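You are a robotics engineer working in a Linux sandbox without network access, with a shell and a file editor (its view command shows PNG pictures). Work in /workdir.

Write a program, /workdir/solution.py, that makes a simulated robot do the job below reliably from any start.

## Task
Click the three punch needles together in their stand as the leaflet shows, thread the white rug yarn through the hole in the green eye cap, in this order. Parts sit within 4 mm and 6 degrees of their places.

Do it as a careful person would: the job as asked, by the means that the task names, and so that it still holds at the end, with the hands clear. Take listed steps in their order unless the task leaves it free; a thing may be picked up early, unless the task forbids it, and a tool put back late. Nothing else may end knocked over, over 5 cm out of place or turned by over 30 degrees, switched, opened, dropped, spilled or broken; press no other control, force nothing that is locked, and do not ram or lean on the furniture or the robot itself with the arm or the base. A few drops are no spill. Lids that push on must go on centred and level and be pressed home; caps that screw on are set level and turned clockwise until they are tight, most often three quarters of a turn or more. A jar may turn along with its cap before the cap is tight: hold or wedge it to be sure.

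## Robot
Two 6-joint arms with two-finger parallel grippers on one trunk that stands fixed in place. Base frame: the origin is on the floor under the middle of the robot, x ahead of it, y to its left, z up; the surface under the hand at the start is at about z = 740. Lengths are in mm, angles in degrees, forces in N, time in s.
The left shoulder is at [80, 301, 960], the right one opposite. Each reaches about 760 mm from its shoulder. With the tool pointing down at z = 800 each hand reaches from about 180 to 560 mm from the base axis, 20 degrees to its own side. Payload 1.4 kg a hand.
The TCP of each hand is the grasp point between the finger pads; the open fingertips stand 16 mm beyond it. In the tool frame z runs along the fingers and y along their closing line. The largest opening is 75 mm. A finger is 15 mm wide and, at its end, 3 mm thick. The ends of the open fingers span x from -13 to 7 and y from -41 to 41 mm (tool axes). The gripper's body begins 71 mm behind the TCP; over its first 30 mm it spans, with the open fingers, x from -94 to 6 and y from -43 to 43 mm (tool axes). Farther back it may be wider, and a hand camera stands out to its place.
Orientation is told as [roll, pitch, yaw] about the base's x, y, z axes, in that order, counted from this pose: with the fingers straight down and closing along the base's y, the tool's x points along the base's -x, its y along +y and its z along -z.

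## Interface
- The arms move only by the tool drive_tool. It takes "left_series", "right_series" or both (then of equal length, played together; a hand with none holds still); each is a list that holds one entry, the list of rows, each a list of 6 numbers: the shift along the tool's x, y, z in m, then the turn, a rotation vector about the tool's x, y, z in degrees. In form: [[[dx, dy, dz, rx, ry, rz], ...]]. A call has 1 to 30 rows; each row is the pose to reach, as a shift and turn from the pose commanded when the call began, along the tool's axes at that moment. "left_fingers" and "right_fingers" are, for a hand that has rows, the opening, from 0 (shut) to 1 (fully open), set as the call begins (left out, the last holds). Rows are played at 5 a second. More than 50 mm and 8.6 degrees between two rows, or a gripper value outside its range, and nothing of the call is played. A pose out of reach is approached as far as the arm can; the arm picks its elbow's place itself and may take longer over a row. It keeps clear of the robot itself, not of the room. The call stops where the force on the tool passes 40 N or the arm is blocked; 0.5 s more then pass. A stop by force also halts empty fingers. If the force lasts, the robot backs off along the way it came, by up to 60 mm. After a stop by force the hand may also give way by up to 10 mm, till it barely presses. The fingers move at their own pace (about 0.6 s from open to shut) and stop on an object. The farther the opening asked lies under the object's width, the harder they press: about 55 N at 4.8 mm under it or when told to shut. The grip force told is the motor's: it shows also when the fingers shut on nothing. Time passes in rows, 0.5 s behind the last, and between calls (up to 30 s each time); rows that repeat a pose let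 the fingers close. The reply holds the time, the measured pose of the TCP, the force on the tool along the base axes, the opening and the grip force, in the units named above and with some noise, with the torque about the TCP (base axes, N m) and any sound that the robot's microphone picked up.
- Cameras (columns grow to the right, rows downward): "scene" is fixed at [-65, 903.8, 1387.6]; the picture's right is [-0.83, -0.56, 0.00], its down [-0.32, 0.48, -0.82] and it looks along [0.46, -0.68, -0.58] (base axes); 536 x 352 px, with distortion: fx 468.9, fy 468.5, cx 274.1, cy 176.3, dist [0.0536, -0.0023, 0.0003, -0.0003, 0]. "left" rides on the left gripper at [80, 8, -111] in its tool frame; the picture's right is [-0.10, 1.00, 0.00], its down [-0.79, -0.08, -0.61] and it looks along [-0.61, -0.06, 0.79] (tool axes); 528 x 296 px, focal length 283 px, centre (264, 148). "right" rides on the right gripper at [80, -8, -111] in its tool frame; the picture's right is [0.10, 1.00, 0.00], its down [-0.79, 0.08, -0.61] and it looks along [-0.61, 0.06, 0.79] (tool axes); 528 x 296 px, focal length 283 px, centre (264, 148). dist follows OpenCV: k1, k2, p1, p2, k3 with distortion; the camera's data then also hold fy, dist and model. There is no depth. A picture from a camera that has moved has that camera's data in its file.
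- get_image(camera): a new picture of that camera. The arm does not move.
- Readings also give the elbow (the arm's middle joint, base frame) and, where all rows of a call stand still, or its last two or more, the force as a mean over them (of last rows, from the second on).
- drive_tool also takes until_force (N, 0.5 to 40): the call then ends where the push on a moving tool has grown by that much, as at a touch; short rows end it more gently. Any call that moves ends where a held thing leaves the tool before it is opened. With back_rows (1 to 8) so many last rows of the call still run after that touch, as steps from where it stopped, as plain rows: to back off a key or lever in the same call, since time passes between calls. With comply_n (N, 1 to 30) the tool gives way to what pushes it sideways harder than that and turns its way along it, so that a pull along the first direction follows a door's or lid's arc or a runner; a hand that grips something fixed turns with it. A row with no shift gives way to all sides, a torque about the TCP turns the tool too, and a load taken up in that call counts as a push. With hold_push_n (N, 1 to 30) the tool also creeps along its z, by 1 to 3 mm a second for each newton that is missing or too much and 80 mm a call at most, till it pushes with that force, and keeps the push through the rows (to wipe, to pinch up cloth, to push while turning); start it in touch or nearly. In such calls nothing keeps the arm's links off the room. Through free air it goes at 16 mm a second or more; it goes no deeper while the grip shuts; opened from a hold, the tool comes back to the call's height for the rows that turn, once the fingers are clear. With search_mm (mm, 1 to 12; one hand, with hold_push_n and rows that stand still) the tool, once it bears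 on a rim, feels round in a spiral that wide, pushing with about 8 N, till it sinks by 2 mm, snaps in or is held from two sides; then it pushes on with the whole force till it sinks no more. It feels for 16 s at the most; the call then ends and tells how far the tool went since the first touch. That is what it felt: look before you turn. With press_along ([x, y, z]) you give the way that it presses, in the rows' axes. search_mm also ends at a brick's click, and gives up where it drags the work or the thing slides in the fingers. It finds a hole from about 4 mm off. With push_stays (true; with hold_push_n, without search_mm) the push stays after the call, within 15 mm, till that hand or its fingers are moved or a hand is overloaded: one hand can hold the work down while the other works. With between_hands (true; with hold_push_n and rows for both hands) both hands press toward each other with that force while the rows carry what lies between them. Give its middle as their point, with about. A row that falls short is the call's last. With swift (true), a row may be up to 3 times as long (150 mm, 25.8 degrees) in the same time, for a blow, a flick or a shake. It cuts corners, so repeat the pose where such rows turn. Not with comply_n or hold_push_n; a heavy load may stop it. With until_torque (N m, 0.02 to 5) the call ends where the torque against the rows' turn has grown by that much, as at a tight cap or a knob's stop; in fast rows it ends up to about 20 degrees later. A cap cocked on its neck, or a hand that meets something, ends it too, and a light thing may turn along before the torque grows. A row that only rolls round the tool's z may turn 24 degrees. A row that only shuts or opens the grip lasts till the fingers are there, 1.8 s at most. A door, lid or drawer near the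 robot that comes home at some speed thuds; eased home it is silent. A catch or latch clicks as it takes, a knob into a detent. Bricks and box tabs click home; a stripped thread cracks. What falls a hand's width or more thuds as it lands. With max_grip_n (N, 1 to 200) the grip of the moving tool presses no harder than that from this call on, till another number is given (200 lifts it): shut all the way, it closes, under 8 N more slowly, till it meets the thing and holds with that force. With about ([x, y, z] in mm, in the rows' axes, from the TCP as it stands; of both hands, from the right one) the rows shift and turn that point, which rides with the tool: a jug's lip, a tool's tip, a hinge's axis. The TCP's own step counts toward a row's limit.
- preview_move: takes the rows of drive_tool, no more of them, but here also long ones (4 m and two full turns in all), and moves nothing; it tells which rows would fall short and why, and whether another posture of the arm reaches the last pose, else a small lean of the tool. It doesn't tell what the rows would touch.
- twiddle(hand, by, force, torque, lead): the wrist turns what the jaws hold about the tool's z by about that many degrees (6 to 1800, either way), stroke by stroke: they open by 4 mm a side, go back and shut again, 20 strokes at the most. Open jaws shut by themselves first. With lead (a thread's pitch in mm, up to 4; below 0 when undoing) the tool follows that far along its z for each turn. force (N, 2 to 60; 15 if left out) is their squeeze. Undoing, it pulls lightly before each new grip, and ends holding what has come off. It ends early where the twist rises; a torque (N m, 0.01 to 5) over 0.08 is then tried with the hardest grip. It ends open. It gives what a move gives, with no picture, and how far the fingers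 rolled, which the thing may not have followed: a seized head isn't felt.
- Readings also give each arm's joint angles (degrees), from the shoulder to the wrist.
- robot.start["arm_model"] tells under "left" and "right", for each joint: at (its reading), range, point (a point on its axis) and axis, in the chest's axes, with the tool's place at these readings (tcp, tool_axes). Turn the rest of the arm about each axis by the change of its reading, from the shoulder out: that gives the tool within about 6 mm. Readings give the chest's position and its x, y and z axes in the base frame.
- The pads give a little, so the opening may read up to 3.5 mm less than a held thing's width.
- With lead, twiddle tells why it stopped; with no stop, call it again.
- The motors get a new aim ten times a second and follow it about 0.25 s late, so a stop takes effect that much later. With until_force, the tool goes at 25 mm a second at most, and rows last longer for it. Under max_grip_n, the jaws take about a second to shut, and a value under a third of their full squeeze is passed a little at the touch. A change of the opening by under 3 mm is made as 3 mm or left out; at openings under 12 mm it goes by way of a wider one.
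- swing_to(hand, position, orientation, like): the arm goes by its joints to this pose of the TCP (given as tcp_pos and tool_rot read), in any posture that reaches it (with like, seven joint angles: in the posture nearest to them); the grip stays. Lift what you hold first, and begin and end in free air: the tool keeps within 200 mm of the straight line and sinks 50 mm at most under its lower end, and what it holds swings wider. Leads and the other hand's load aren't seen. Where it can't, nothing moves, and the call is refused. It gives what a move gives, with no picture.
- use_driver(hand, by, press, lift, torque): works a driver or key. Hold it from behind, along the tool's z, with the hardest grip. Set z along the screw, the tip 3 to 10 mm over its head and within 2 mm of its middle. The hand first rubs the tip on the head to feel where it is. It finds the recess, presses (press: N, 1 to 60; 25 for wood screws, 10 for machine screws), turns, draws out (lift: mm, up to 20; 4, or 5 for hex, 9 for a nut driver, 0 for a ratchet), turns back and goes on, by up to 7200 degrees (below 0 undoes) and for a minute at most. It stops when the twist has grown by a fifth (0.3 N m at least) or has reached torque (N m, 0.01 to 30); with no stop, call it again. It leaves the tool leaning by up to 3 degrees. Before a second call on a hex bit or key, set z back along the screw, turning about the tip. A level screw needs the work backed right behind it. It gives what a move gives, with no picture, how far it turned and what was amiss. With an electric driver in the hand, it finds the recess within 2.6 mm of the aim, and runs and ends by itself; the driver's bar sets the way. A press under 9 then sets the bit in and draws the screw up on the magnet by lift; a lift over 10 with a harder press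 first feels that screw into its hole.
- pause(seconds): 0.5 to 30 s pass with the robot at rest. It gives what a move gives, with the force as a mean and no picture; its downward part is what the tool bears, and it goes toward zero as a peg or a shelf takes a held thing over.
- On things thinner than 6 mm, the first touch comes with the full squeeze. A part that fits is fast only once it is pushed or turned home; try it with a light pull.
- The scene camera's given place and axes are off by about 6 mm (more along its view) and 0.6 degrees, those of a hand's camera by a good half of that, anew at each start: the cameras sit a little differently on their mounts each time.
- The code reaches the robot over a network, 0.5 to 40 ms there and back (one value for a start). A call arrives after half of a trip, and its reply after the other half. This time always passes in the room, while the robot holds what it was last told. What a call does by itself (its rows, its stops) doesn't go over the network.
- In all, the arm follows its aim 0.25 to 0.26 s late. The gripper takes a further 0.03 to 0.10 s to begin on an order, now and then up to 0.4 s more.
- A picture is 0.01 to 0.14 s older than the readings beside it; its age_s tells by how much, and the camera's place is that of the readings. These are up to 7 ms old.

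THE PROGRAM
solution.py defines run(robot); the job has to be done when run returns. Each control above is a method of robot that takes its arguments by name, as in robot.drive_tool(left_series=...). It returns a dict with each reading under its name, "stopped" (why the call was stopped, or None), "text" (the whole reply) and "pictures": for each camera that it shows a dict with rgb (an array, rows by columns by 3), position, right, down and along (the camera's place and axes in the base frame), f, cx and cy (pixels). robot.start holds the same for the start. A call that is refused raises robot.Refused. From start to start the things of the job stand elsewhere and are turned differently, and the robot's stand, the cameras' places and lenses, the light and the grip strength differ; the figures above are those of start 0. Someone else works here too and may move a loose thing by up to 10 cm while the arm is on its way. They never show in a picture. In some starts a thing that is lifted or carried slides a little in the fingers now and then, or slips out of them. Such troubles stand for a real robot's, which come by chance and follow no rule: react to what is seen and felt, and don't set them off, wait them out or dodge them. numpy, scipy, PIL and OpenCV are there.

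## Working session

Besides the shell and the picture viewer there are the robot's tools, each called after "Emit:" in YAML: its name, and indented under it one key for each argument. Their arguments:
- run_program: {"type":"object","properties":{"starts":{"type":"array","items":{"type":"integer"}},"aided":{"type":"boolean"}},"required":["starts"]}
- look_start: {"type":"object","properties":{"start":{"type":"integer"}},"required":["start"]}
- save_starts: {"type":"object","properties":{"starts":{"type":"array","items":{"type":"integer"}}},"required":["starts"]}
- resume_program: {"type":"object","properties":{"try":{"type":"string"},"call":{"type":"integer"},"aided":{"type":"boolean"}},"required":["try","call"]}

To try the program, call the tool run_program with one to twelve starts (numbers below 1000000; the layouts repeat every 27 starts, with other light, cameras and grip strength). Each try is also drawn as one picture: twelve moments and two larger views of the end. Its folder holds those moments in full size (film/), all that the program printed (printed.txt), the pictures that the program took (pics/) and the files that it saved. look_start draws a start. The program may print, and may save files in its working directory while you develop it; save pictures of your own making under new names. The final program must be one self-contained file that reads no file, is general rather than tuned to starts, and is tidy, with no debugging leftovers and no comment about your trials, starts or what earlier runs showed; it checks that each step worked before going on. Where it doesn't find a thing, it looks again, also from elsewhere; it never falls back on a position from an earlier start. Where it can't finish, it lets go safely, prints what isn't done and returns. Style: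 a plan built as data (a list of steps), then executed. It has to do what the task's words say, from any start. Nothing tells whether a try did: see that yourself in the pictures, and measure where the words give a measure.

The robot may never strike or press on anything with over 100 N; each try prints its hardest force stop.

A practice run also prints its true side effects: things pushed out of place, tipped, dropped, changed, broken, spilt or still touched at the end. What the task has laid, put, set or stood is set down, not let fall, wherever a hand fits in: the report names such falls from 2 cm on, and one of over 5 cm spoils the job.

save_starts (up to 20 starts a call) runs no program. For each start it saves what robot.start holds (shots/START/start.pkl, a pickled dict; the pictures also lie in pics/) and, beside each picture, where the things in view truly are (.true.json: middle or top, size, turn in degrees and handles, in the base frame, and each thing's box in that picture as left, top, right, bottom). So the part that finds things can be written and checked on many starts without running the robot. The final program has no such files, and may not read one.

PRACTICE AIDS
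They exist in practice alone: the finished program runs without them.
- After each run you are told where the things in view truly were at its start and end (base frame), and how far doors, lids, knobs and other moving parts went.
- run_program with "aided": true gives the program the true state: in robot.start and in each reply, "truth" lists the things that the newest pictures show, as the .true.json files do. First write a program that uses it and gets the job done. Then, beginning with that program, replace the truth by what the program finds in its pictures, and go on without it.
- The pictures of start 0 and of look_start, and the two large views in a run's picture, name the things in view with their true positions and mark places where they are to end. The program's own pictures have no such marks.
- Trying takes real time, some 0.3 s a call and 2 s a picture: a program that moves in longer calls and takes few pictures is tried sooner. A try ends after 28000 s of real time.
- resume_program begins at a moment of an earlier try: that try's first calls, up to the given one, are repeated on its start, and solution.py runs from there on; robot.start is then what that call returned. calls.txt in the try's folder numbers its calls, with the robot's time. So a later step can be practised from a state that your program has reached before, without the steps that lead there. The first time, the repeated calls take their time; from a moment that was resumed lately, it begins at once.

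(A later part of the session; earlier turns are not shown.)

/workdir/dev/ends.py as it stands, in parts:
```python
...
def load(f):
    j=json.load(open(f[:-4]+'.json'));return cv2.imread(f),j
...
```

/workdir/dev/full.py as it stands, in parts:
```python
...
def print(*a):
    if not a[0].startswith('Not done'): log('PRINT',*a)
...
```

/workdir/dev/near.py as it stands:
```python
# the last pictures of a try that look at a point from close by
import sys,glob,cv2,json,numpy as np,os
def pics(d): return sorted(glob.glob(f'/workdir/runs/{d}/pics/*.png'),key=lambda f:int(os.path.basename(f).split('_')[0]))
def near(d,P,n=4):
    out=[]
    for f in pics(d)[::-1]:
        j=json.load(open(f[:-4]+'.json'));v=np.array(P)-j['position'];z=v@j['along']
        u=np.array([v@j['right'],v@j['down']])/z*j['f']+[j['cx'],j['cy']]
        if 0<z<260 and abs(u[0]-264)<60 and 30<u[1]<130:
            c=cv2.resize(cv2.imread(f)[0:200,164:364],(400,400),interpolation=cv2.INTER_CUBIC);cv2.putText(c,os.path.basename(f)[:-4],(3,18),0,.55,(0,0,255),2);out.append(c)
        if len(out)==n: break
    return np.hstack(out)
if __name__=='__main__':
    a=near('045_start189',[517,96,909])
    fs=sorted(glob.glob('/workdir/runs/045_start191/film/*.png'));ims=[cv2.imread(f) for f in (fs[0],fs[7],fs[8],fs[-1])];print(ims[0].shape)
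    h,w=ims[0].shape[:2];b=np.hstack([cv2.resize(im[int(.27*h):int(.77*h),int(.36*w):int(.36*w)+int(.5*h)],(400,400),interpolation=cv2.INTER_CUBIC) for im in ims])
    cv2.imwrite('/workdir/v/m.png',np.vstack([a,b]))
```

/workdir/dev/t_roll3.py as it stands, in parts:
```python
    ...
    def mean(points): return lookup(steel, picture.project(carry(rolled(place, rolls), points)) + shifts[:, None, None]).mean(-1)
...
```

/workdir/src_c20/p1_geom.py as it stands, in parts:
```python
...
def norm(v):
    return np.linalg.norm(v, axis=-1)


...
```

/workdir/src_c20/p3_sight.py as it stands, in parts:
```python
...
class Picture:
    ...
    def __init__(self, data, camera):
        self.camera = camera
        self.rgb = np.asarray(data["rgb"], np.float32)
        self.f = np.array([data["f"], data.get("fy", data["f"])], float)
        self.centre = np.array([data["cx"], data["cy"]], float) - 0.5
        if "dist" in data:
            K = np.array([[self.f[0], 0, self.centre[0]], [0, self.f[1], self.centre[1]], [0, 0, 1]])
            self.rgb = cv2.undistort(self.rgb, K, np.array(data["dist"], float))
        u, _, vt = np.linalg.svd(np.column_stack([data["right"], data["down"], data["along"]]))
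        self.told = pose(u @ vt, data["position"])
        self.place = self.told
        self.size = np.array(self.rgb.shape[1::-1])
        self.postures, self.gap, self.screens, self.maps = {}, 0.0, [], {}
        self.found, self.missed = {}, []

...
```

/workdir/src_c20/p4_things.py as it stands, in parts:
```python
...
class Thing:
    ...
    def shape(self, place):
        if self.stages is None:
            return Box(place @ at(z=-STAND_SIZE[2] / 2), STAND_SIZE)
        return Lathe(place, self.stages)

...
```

View /workdir/v/f046a.png

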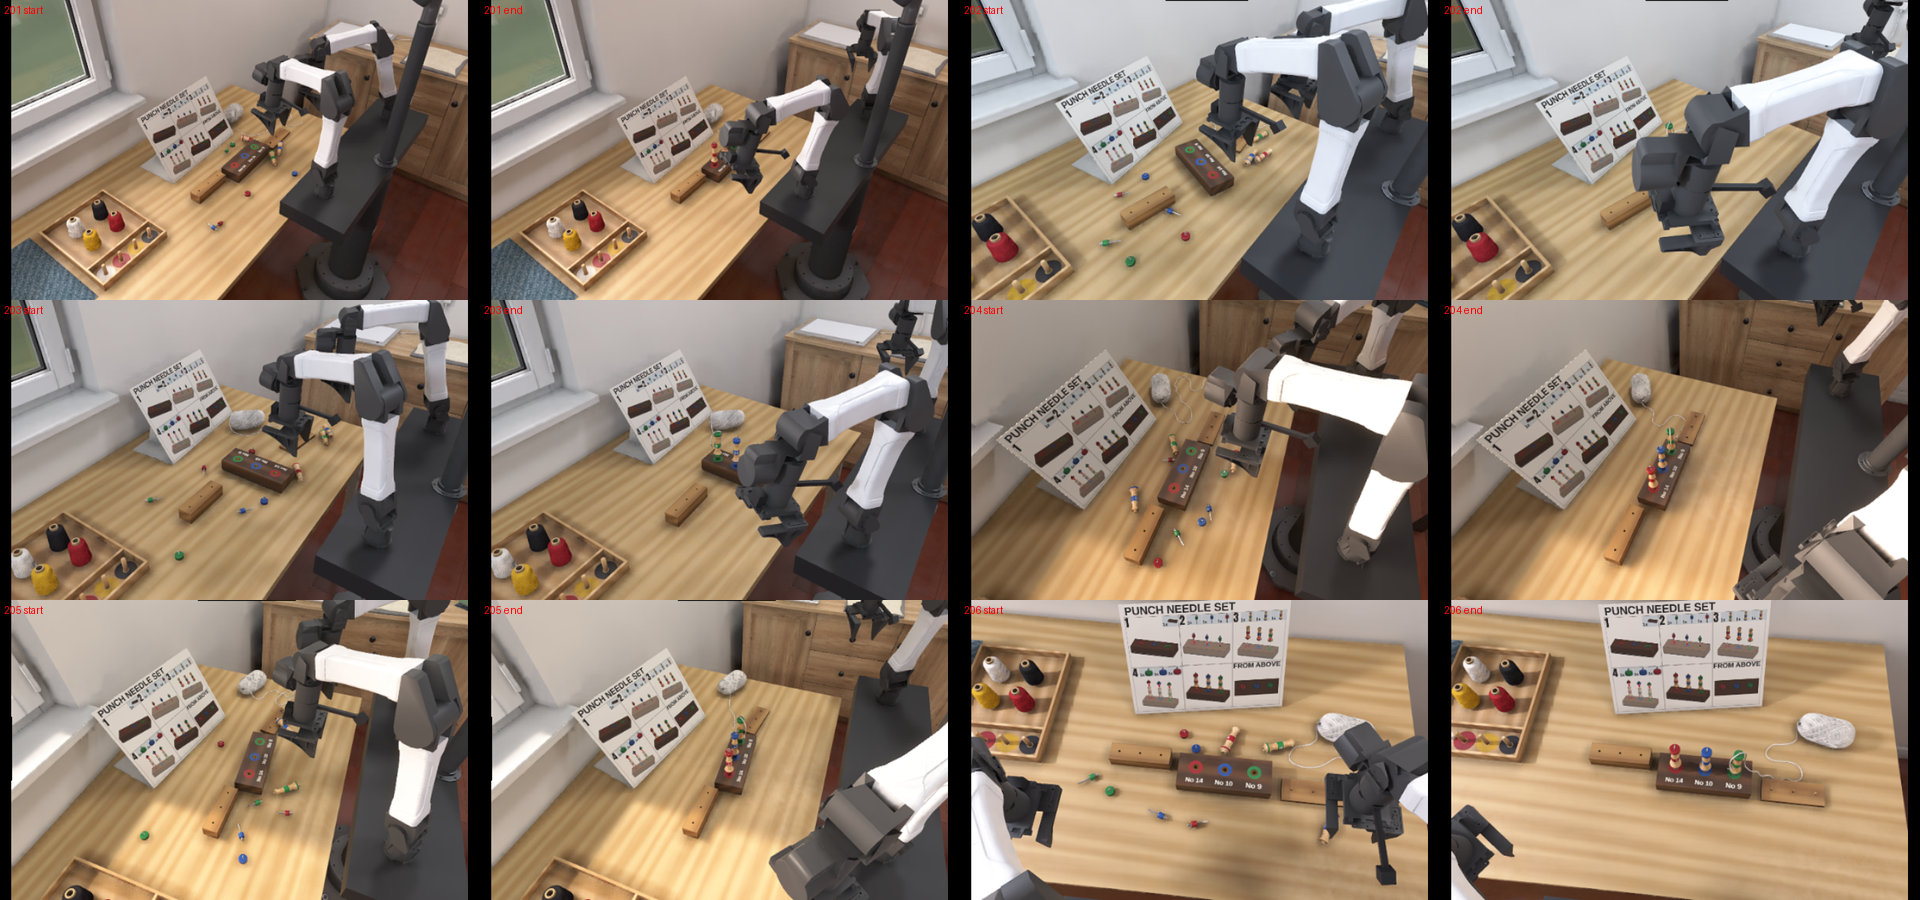

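View /workdir/v/f046b.png

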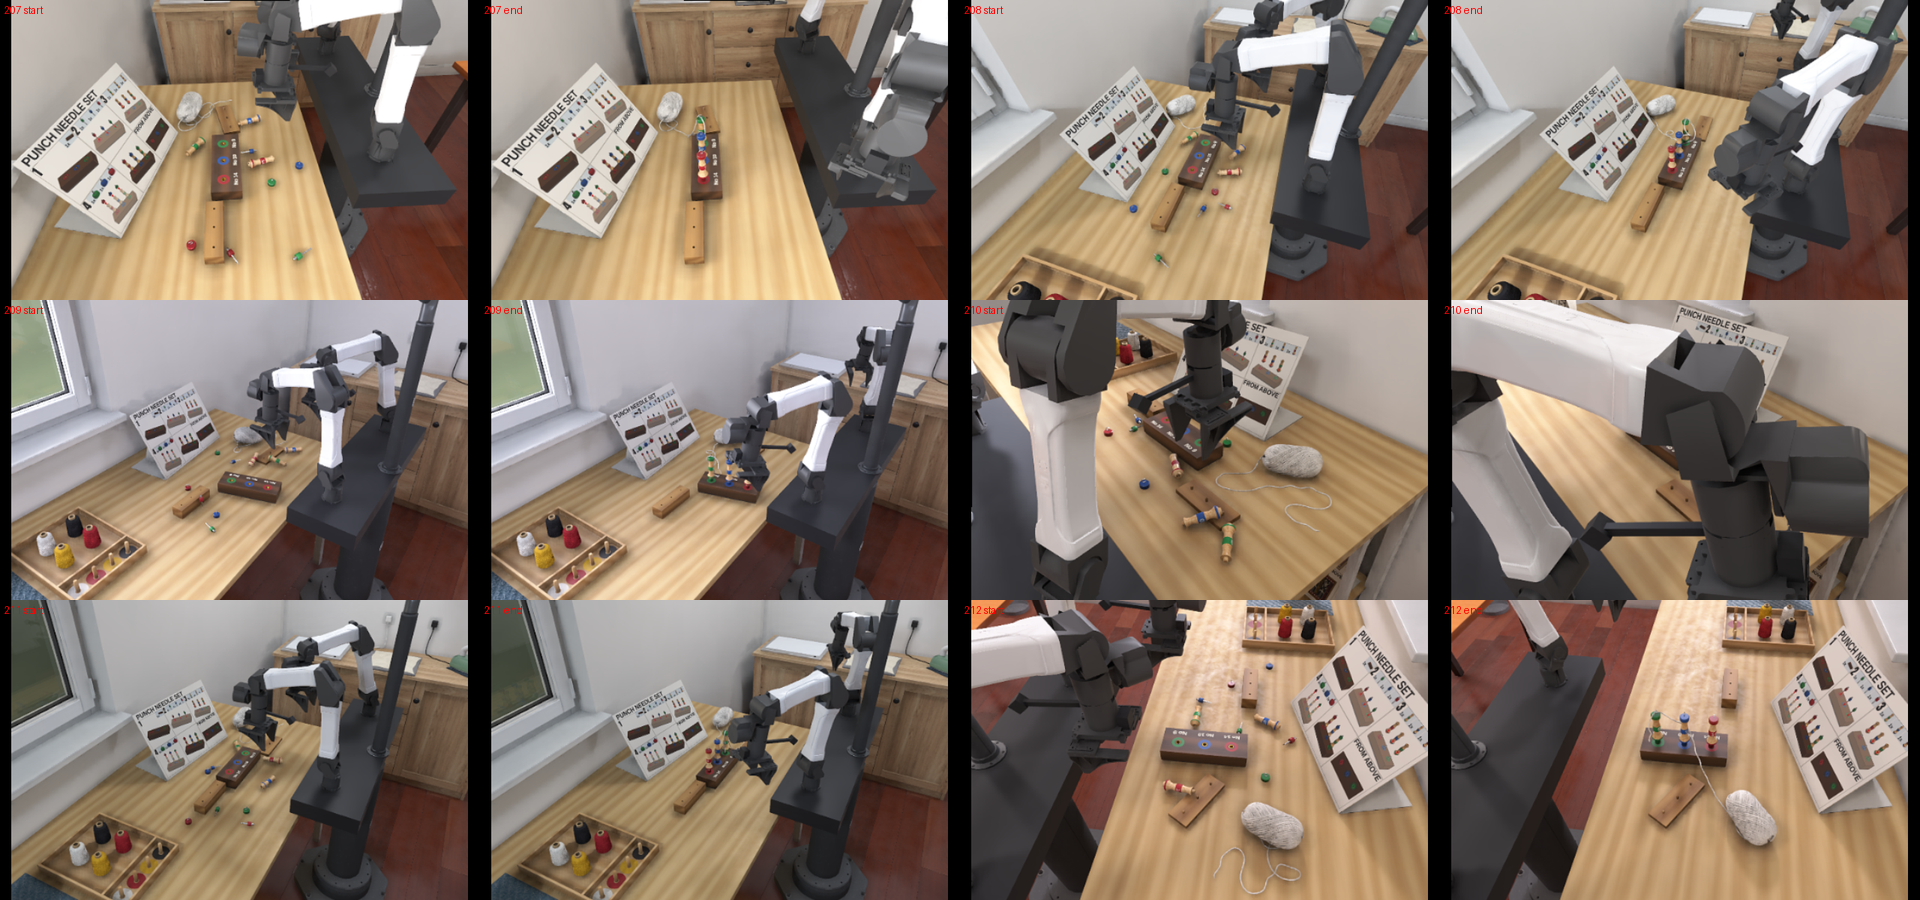

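```bash
cd /workdir; export OMP_NUM_THREADS=1; ls runs/046_start212/pics | grep scene | head; cat runs/046_start212/pics/000_scene.json; echo; cat > /tmp/sk.py <<'EOF'
import sys, glob, json, cv2, numpy as np, os
# top-down rectified views of the skein's mid-height plane, from film frames (scene camera) 
def plan(img, j, centre, half=130, scale=1.6, z=775, film=True):
    n=int(2*half*scale); g=(np.arange(n)-n/2)/scale
    X,Y=np.meshgrid(centre[0]-g, centre[1]-g, indexing='ij')
    v=np.stack([X,Y,np.full_like(X,z)],-1)-j['position']
    d=v@j['along']; x=v@j['right']/d; y=v@j['down']/d
    if 'dist' in j:
        r2=x*x+y*y; k=1+j['dist'][0]*r2+j['dist'][1]*r2*r2; x,y=x*k,y*k
    u=x*j['f']+j['cx']; w=y*j.get('fy',j['f'])+j['cy']
    if film:
        W,H=j['size']; s=min(640/W,400/H); u=(u+.5)*s-.5+(640-W*s)/2; w=(w+.5)*s-.5+(400-H*s)/2
    return cv2.remap(img,u.astype('f4'),w.astype('f4'),cv2.INTER_CUBIC)
if __name__=='__main__':
    s=sys.argv[1]; c=[float(a) for a in sys.argv[2:4]]
    d=f'runs/046_start{s}'; j=json.load(open(d+'/pics/000_scene.json')); a=cv2.imread(d+'/pics/000_scene.png'); j['size']=a.shape[1::-1]
    fs=sorted(glob.glob(d+'/film/*.png'))
    out=[]
    for f in (fs[0],fs[9],fs[10],fs[11]):
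        p=plan(cv2.imread(f),j,c); cv2.putText(p,os.path.basename(f),(3,18),0,.55,(0,0,255),2)
        hsv=cv2.cvtColor(cv2.GaussianBlur(p,(0,0),2),cv2.COLOR_BGR2HSV)
        m=cv2.morphologyEx(((hsv[...,1]<70)&(hsv[...,2]>90)).astype('u1'),cv2.MORPH_OPEN,np.ones((15,15)))
        n,l,st,ce=cv2.connectedComponentsWithStats(m)
        if n>1:
            k=1+np.argmin(np.linalg.norm(ce[1:]-208,axis=1)); P=np.argwhere(l==k)/1.6
            e,V=np.linalg.eigh(np.cov(P.T)); ang=(np.degrees(np.arctan2(V[1,1],V[0,1]))+90)%180-90
            print(os.path.basename(f),'middle',np.round(np.array(c)+130-P.mean(0)),'axis',round(ang,1),'size',np.round(4*np.sqrt(e)))
            cs,_=cv2.findContours((l==k).astype('u1'),0,1); cv2.drawContours(p,cs,-1,(0,255,0),1)
        out.append(p)
    cv2.imwrite('v/m.png',np.hstack(out))
EOF
python3 /tmp/sk.py 212 648 -60
```

```text
000_scene.json
000_scene.png
{"position": [529.9, -463.2, 1495.8], "right": [0.9922, 0.1243, 0.0], "down": [0.0939, -0.7495, -0.6553], "along": [-0.0815, 0.6502, -0.7554], "f": 399.3, "cx": 274.1, "cy": 176.3, "fy": 398.9, "dist": [0.0536, -0.0023, 0.0003, -0.0003, 0], "model": "radial", "age_s": 0.045}
00_0s.png middle [636. -51.] axis -23.9 size [ 98. 155.]
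09_1020s.png middle [636. -51.] axis -23.7 size [ 99. 155.]
10_1197s.png middle [634. -50.] axis -24.6 size [100. 155.]
11_1385s.png middle [631. -29.] axis -58.3 size [ 95. 160.]
```

View /workdir/v/m.png

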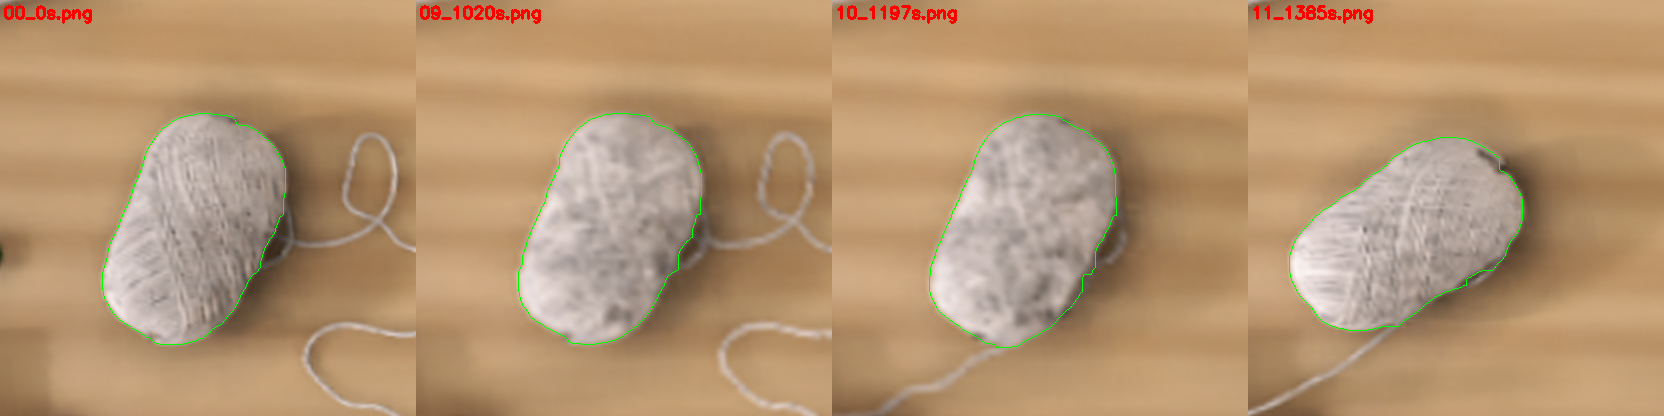

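```bash
cd /workdir; export OMP_NUM_THREADS=1; cat > /tmp/sk2.py <<'EOF'
import sys, glob, json, cv2, numpy as np, os
sys.path.insert(0,'/tmp'); sys.path.insert(0,'/workdir/dev')
from sk import plan
from near import pics
C={201:(650,-100),202:(654,-151),203:(660,-60),204:(740,-130),205:(660,-280),206:(659,-185),207:(629,-71),208:(648,-67),209:(623,-24),210:(662,-187),211:(646,-143),212:(648,-60)}
def views(s):
    P=np.array([*C[s],775.]);out=[]
    for f in pics(f'046_start{s}'):
        if 'scene' in f: continue
        j=json.load(open(f[:-4]+'.json'));v=P-j['position'];z=v@j['along']
        u=np.array([v@j['right'],v@j['down']])/z*j['f']+[j['cx'],j['cy']]
        if z>0 and 60<u[0]<468 and 25<u[1]<215 and np.linalg.norm(v)<620:
            out.append((int(os.path.basename(f).split('_')[0]),f,j,-v[2]/np.linalg.norm(v)))
    return out
rows=[]
for s in map(int,sys.argv[1:]):
    V=views(s);first=sorted(V[:8],key=lambda a:-a[3])[:2];row=[]
    for n,f,j,st in first+V[-4:]:
        p=plan(cv2.imread(f),j,C[s],half=150,scale=1.05,film=False);cv2.putText(p,f'{s} {n}',(3,18),0,.55,(0,0,255),2)
        for g in range(0,301,50):
            for h in range(0,301,50): cv2.circle(p,(int(g*1.05),int(h*1.05)),1,(0,160,0),-1)
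        row.append(p)
    rows.append(np.hstack(row));print(s,len(pics(f'046_start{s}')),os.path.basename(pics(f'046_start{s}')[-1]))
cv2.imwrite('v/m.png',np.vstack(rows))
EOF
python3 /tmp/sk2.py 201 202 209 210 211
```

```text
201 239 910_right.png
202 240 952_left.png
209 264 1080_right.png
210 258 976_left.png
211 263 987_left.png
```

View /workdir/v/m.png

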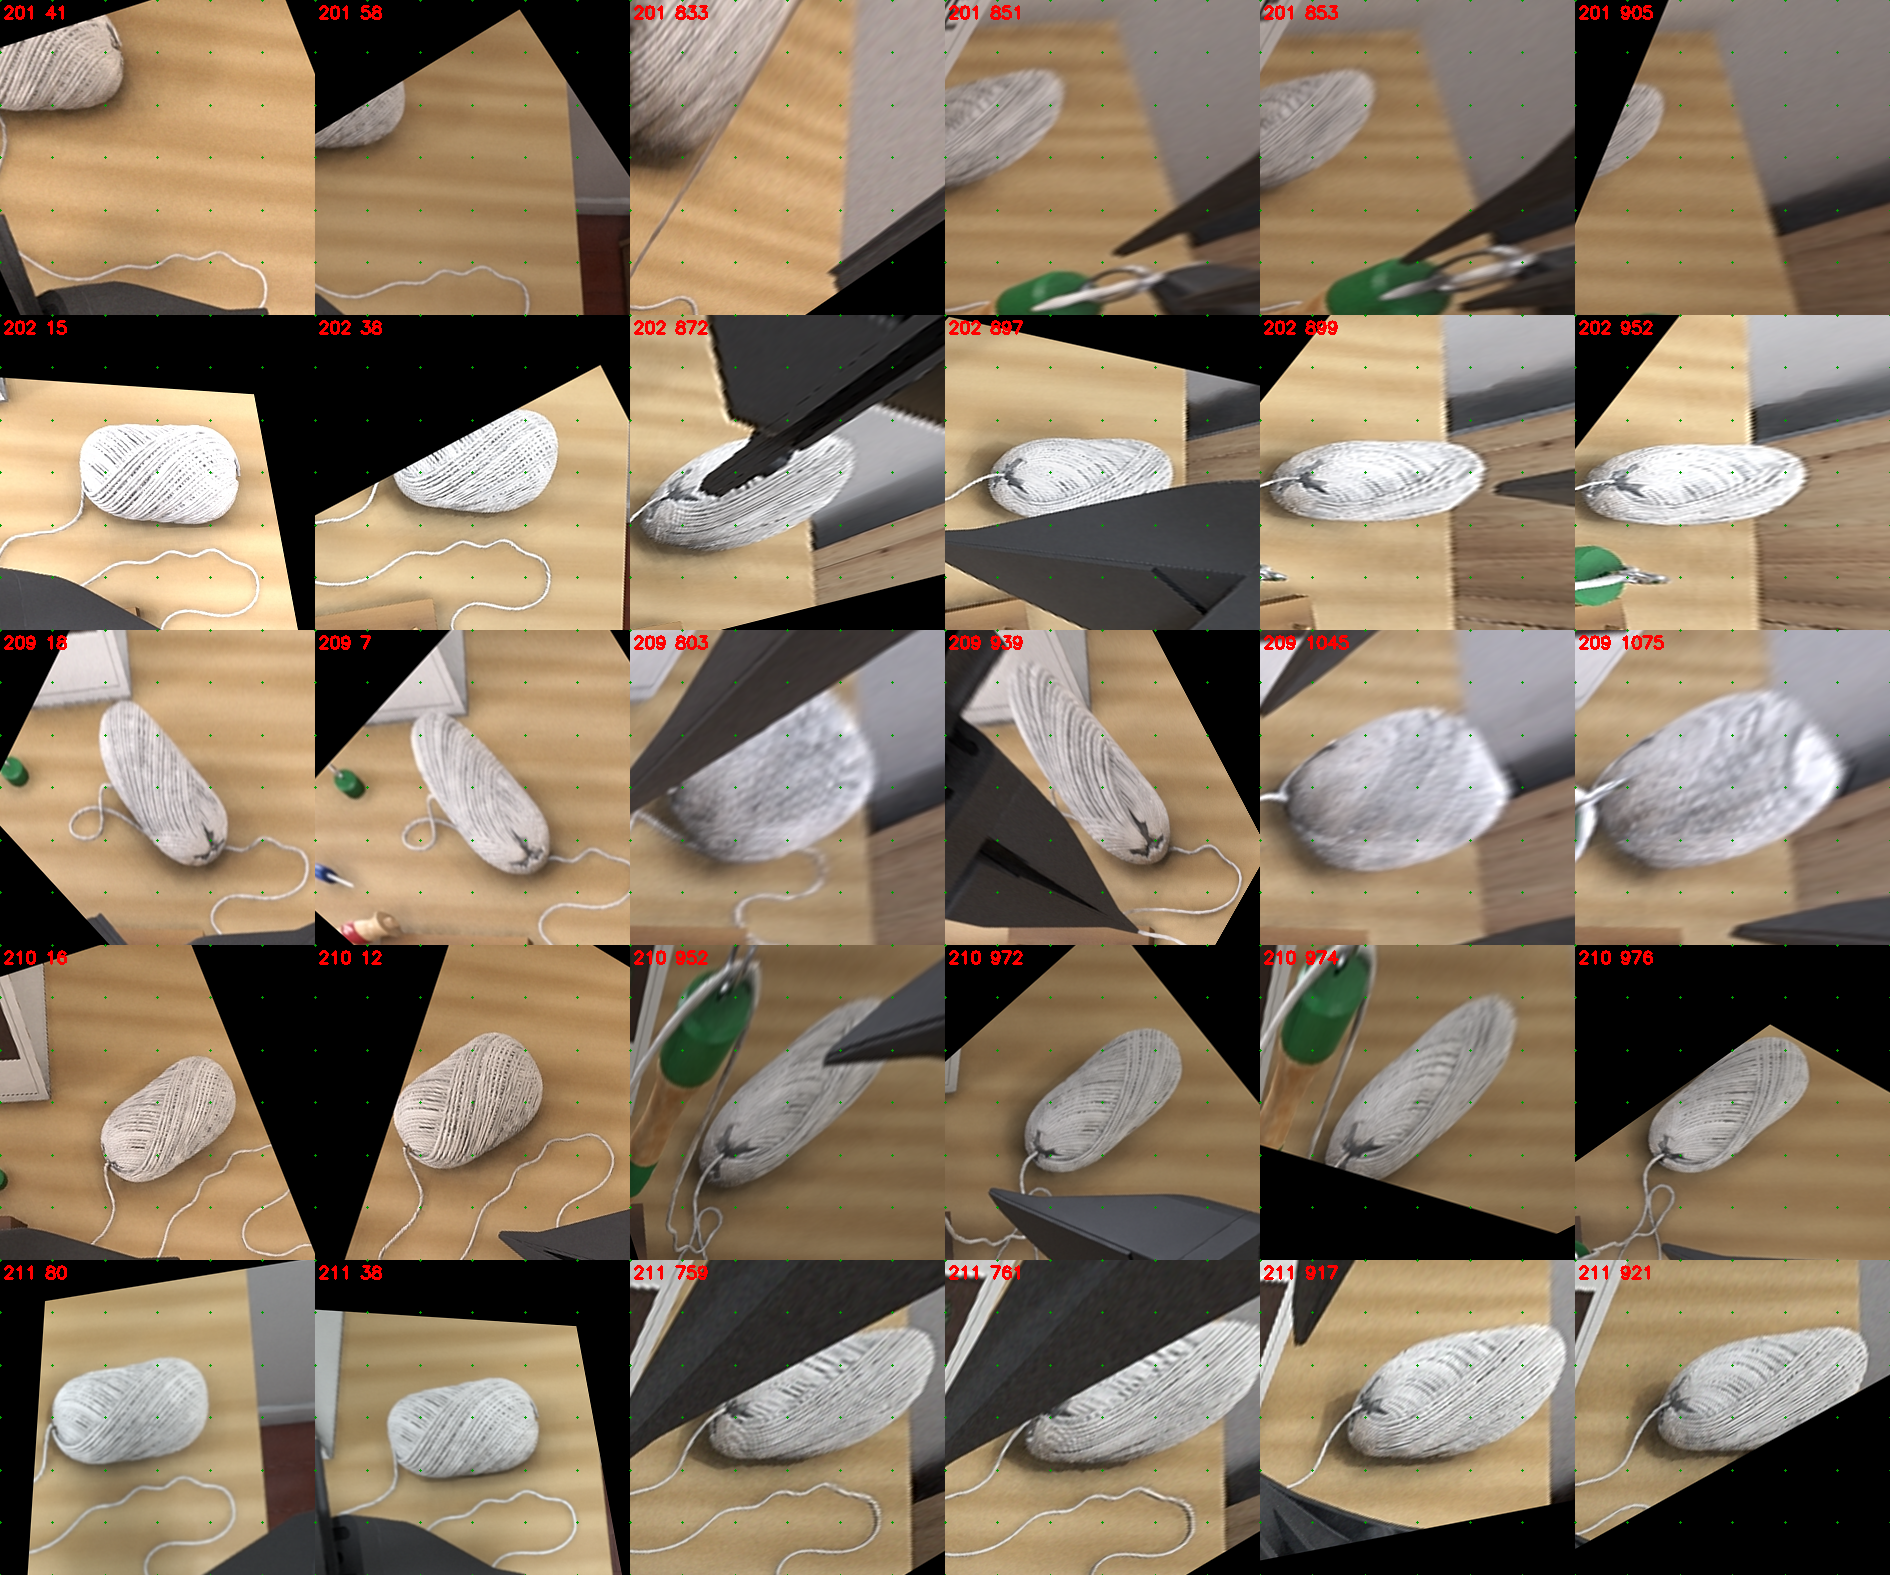

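```bash
cd /workdir; export OMP_NUM_THREADS=1; cat > /tmp/sk3.py <<'EOF'
import sys, glob, json, cv2, numpy as np, os
sys.path.insert(0,'/tmp'); sys.path.insert(0,'/workdir/dev')
from sk import plan
from near import near
C={203:(660,-60),204:(740,-130),205:(660,-280),206:(659,-185),207:(629,-71),208:(648,-67),209:(623,-24)}
tiles=[]
for s,c in C.items():
    d=f'runs/046_start{s}'; j=json.load(open(d+'/pics/000_scene.json')); a=cv2.imread(d+'/pics/000_scene.png'); j['size']=a.shape[1::-1]
    fs=sorted(glob.glob(d+'/film/*.png'))
    for f in ((fs[0],fs[11]) if s!=209 else (fs[0],fs[7],fs[8],fs[9],fs[10],fs[11])):
        p=plan(cv2.imread(f),j,c,half=150,scale=1.05); cv2.putText(p,f'{s} '+os.path.basename(f),(3,18),0,.55,(0,0,255),2)
        for g in range(0,301,50):
            for h in range(0,301,50): cv2.circle(p,(int(g*1.05),int(h*1.05)),1,(0,160,0),-1)
        tiles.append(p)
top=np.vstack([np.hstack(tiles[k:k+6]) for k in (0,6,12)])
raw=[]
for n in (803,1045,1075):
    f=glob.glob(f'runs/046_start209/pics/{n}_*.png')[0]; j=json.load(open(f[:-4]+'.json')); print(n,j['position'])
    raw.append(cv2.resize(cv2.imread(f),(630,353)))
cv2.imwrite('v/m.png',np.vstack([top,np.hstack(raw)]))
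a=near('046_start210',[510,153,900],3);b=near('046_start201',[465,236,900],3)
cv2.imwrite('v/m2.png',np.vstack([a,b]))
EOF
python3 /tmp/sk3.py
```

```text
803 [345.1, 441.9, 1016.8]
1045 [403.9, 472.0, 991.0]
1075 [385.5, 470.9, 969.7]
```

View /workdir/v/m.png

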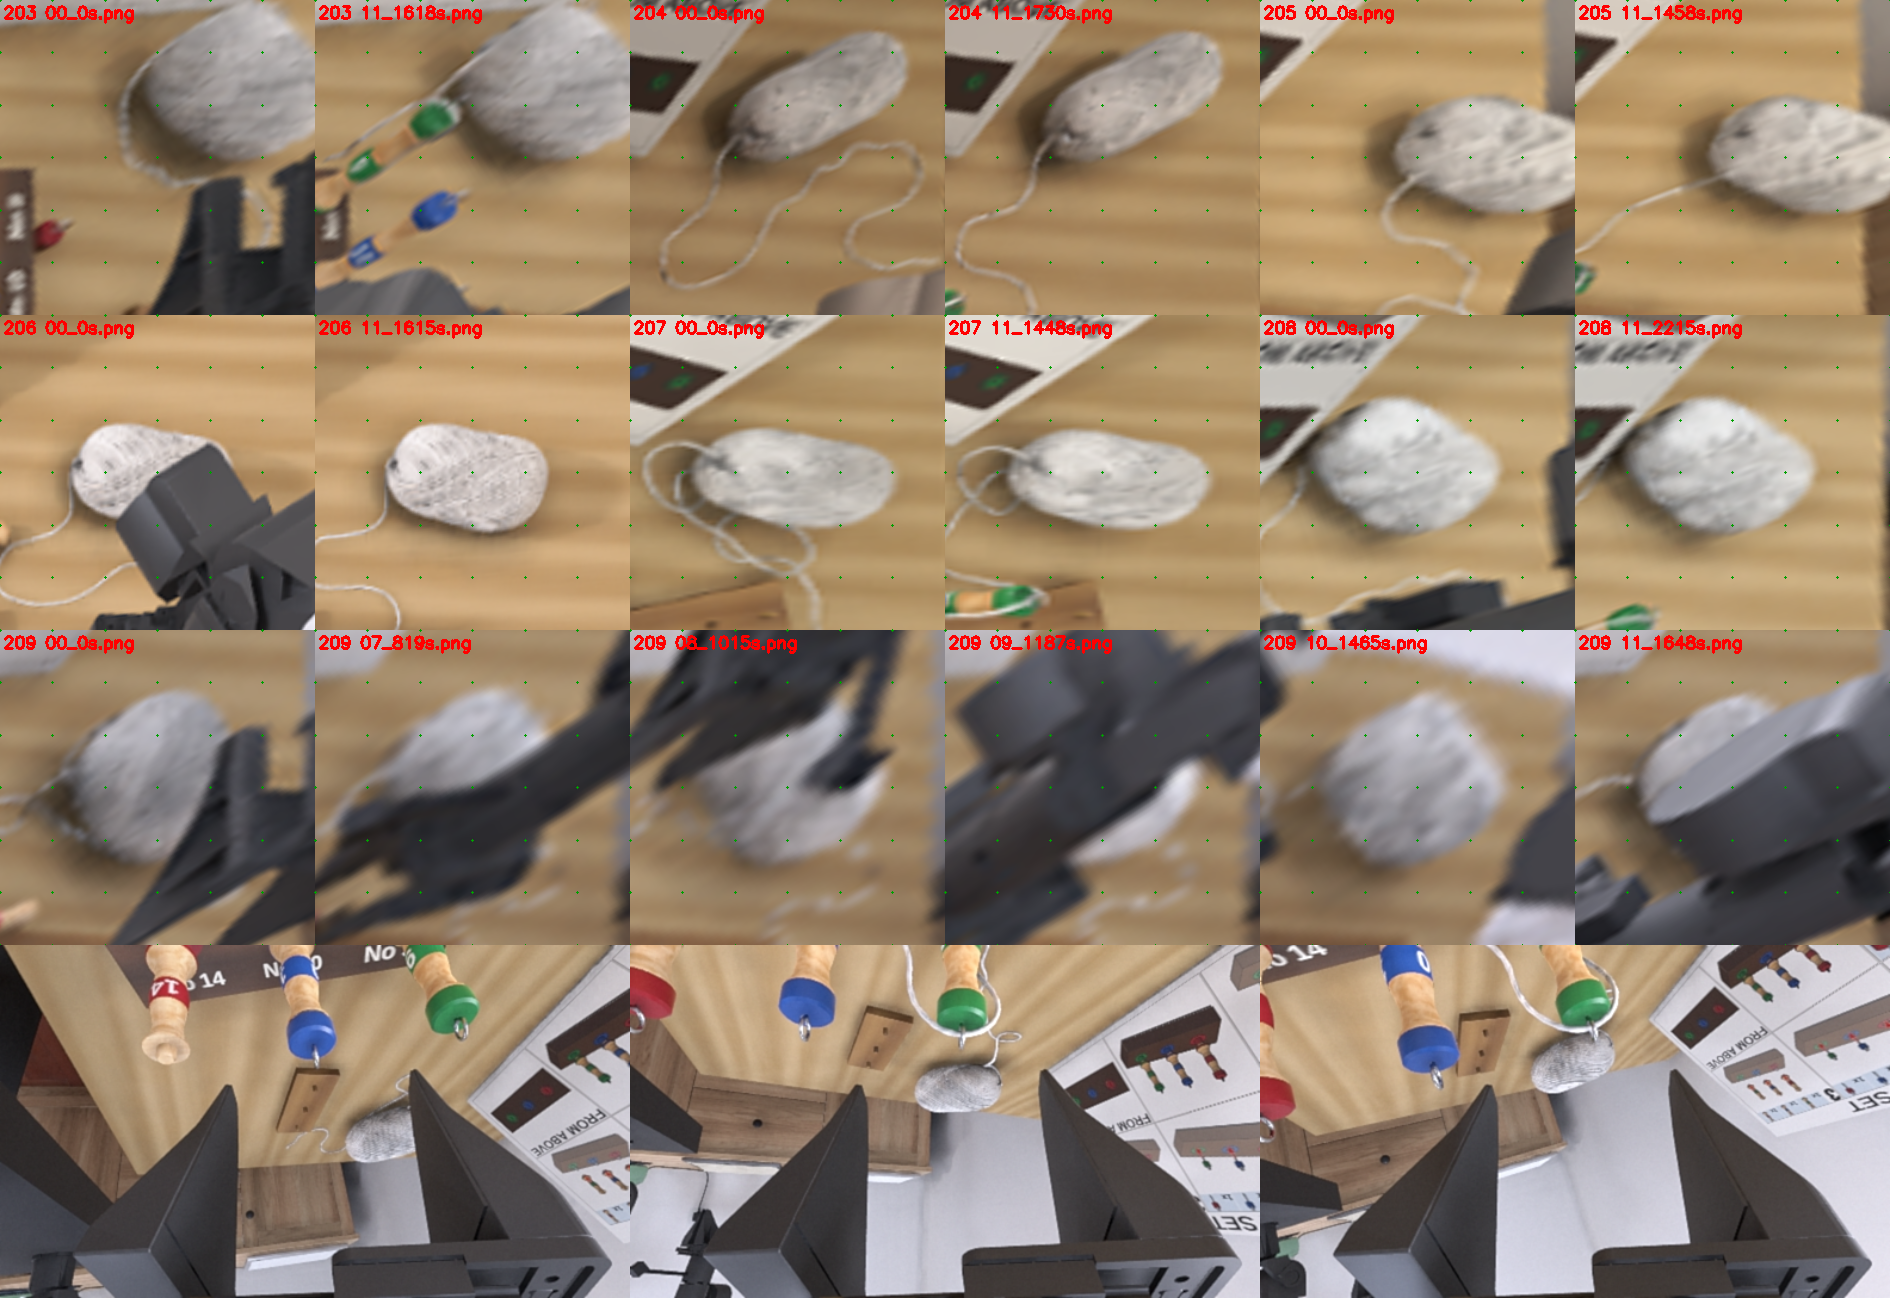

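View /workdir/v/m2.png

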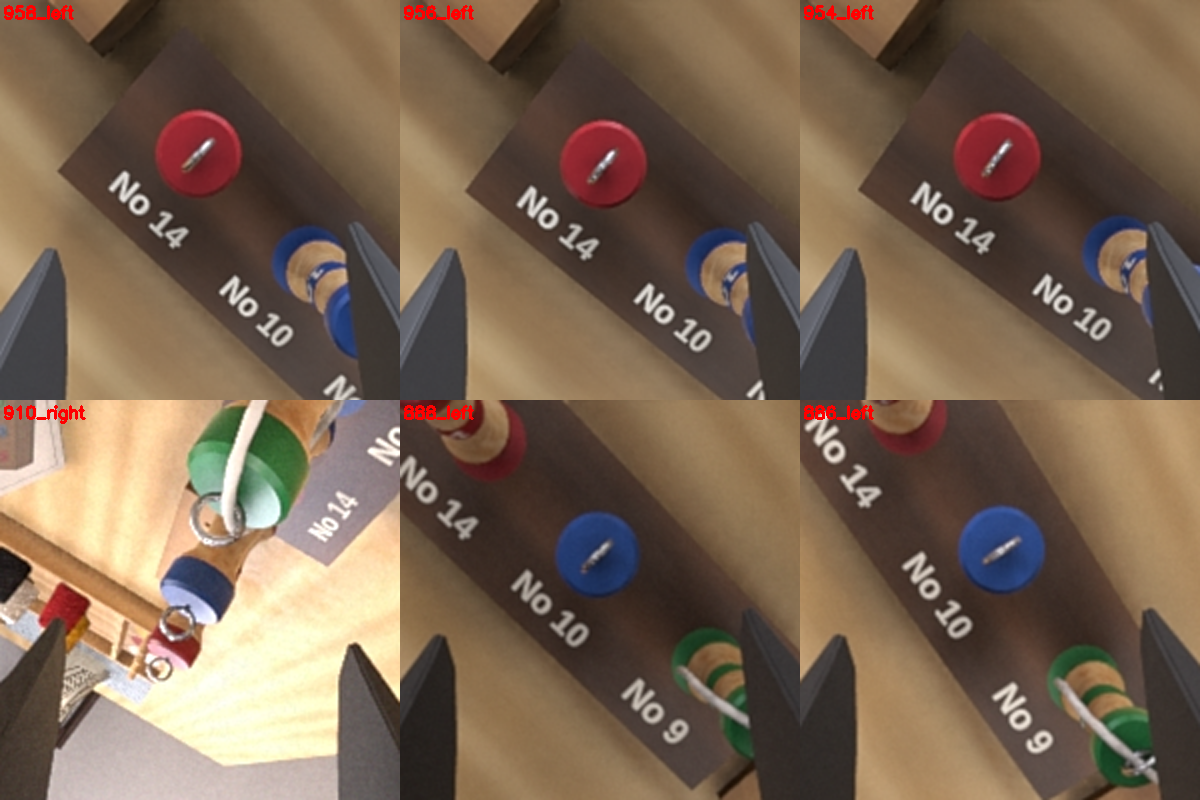

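```bash
cd /workdir; cmp solution.py final_046.py && echo "same as tried"; grep -n "^import\|^from" solution.py; grep -nE "open\(|truth|imwrite|imread|pickle|np\.load|np\.save|\.json" solution.py; grep -niE "#.*(start [0-9]|trial|earlier run|debug|TODO)" solution.py
```

```text
same as tried
3:import itertools
4:import math
5:from contextlib import contextmanager, suppress
6:from dataclasses import dataclass, replace
8:import cv2
9:import numpy as np
10:from scipy import ndimage
11:from scipy.linalg import block_diag
12:from scipy.sparse.csgraph import dijkstra
13:from scipy.spatial import ConvexHull
14:from scipy.spatial.transform import Rotation
```

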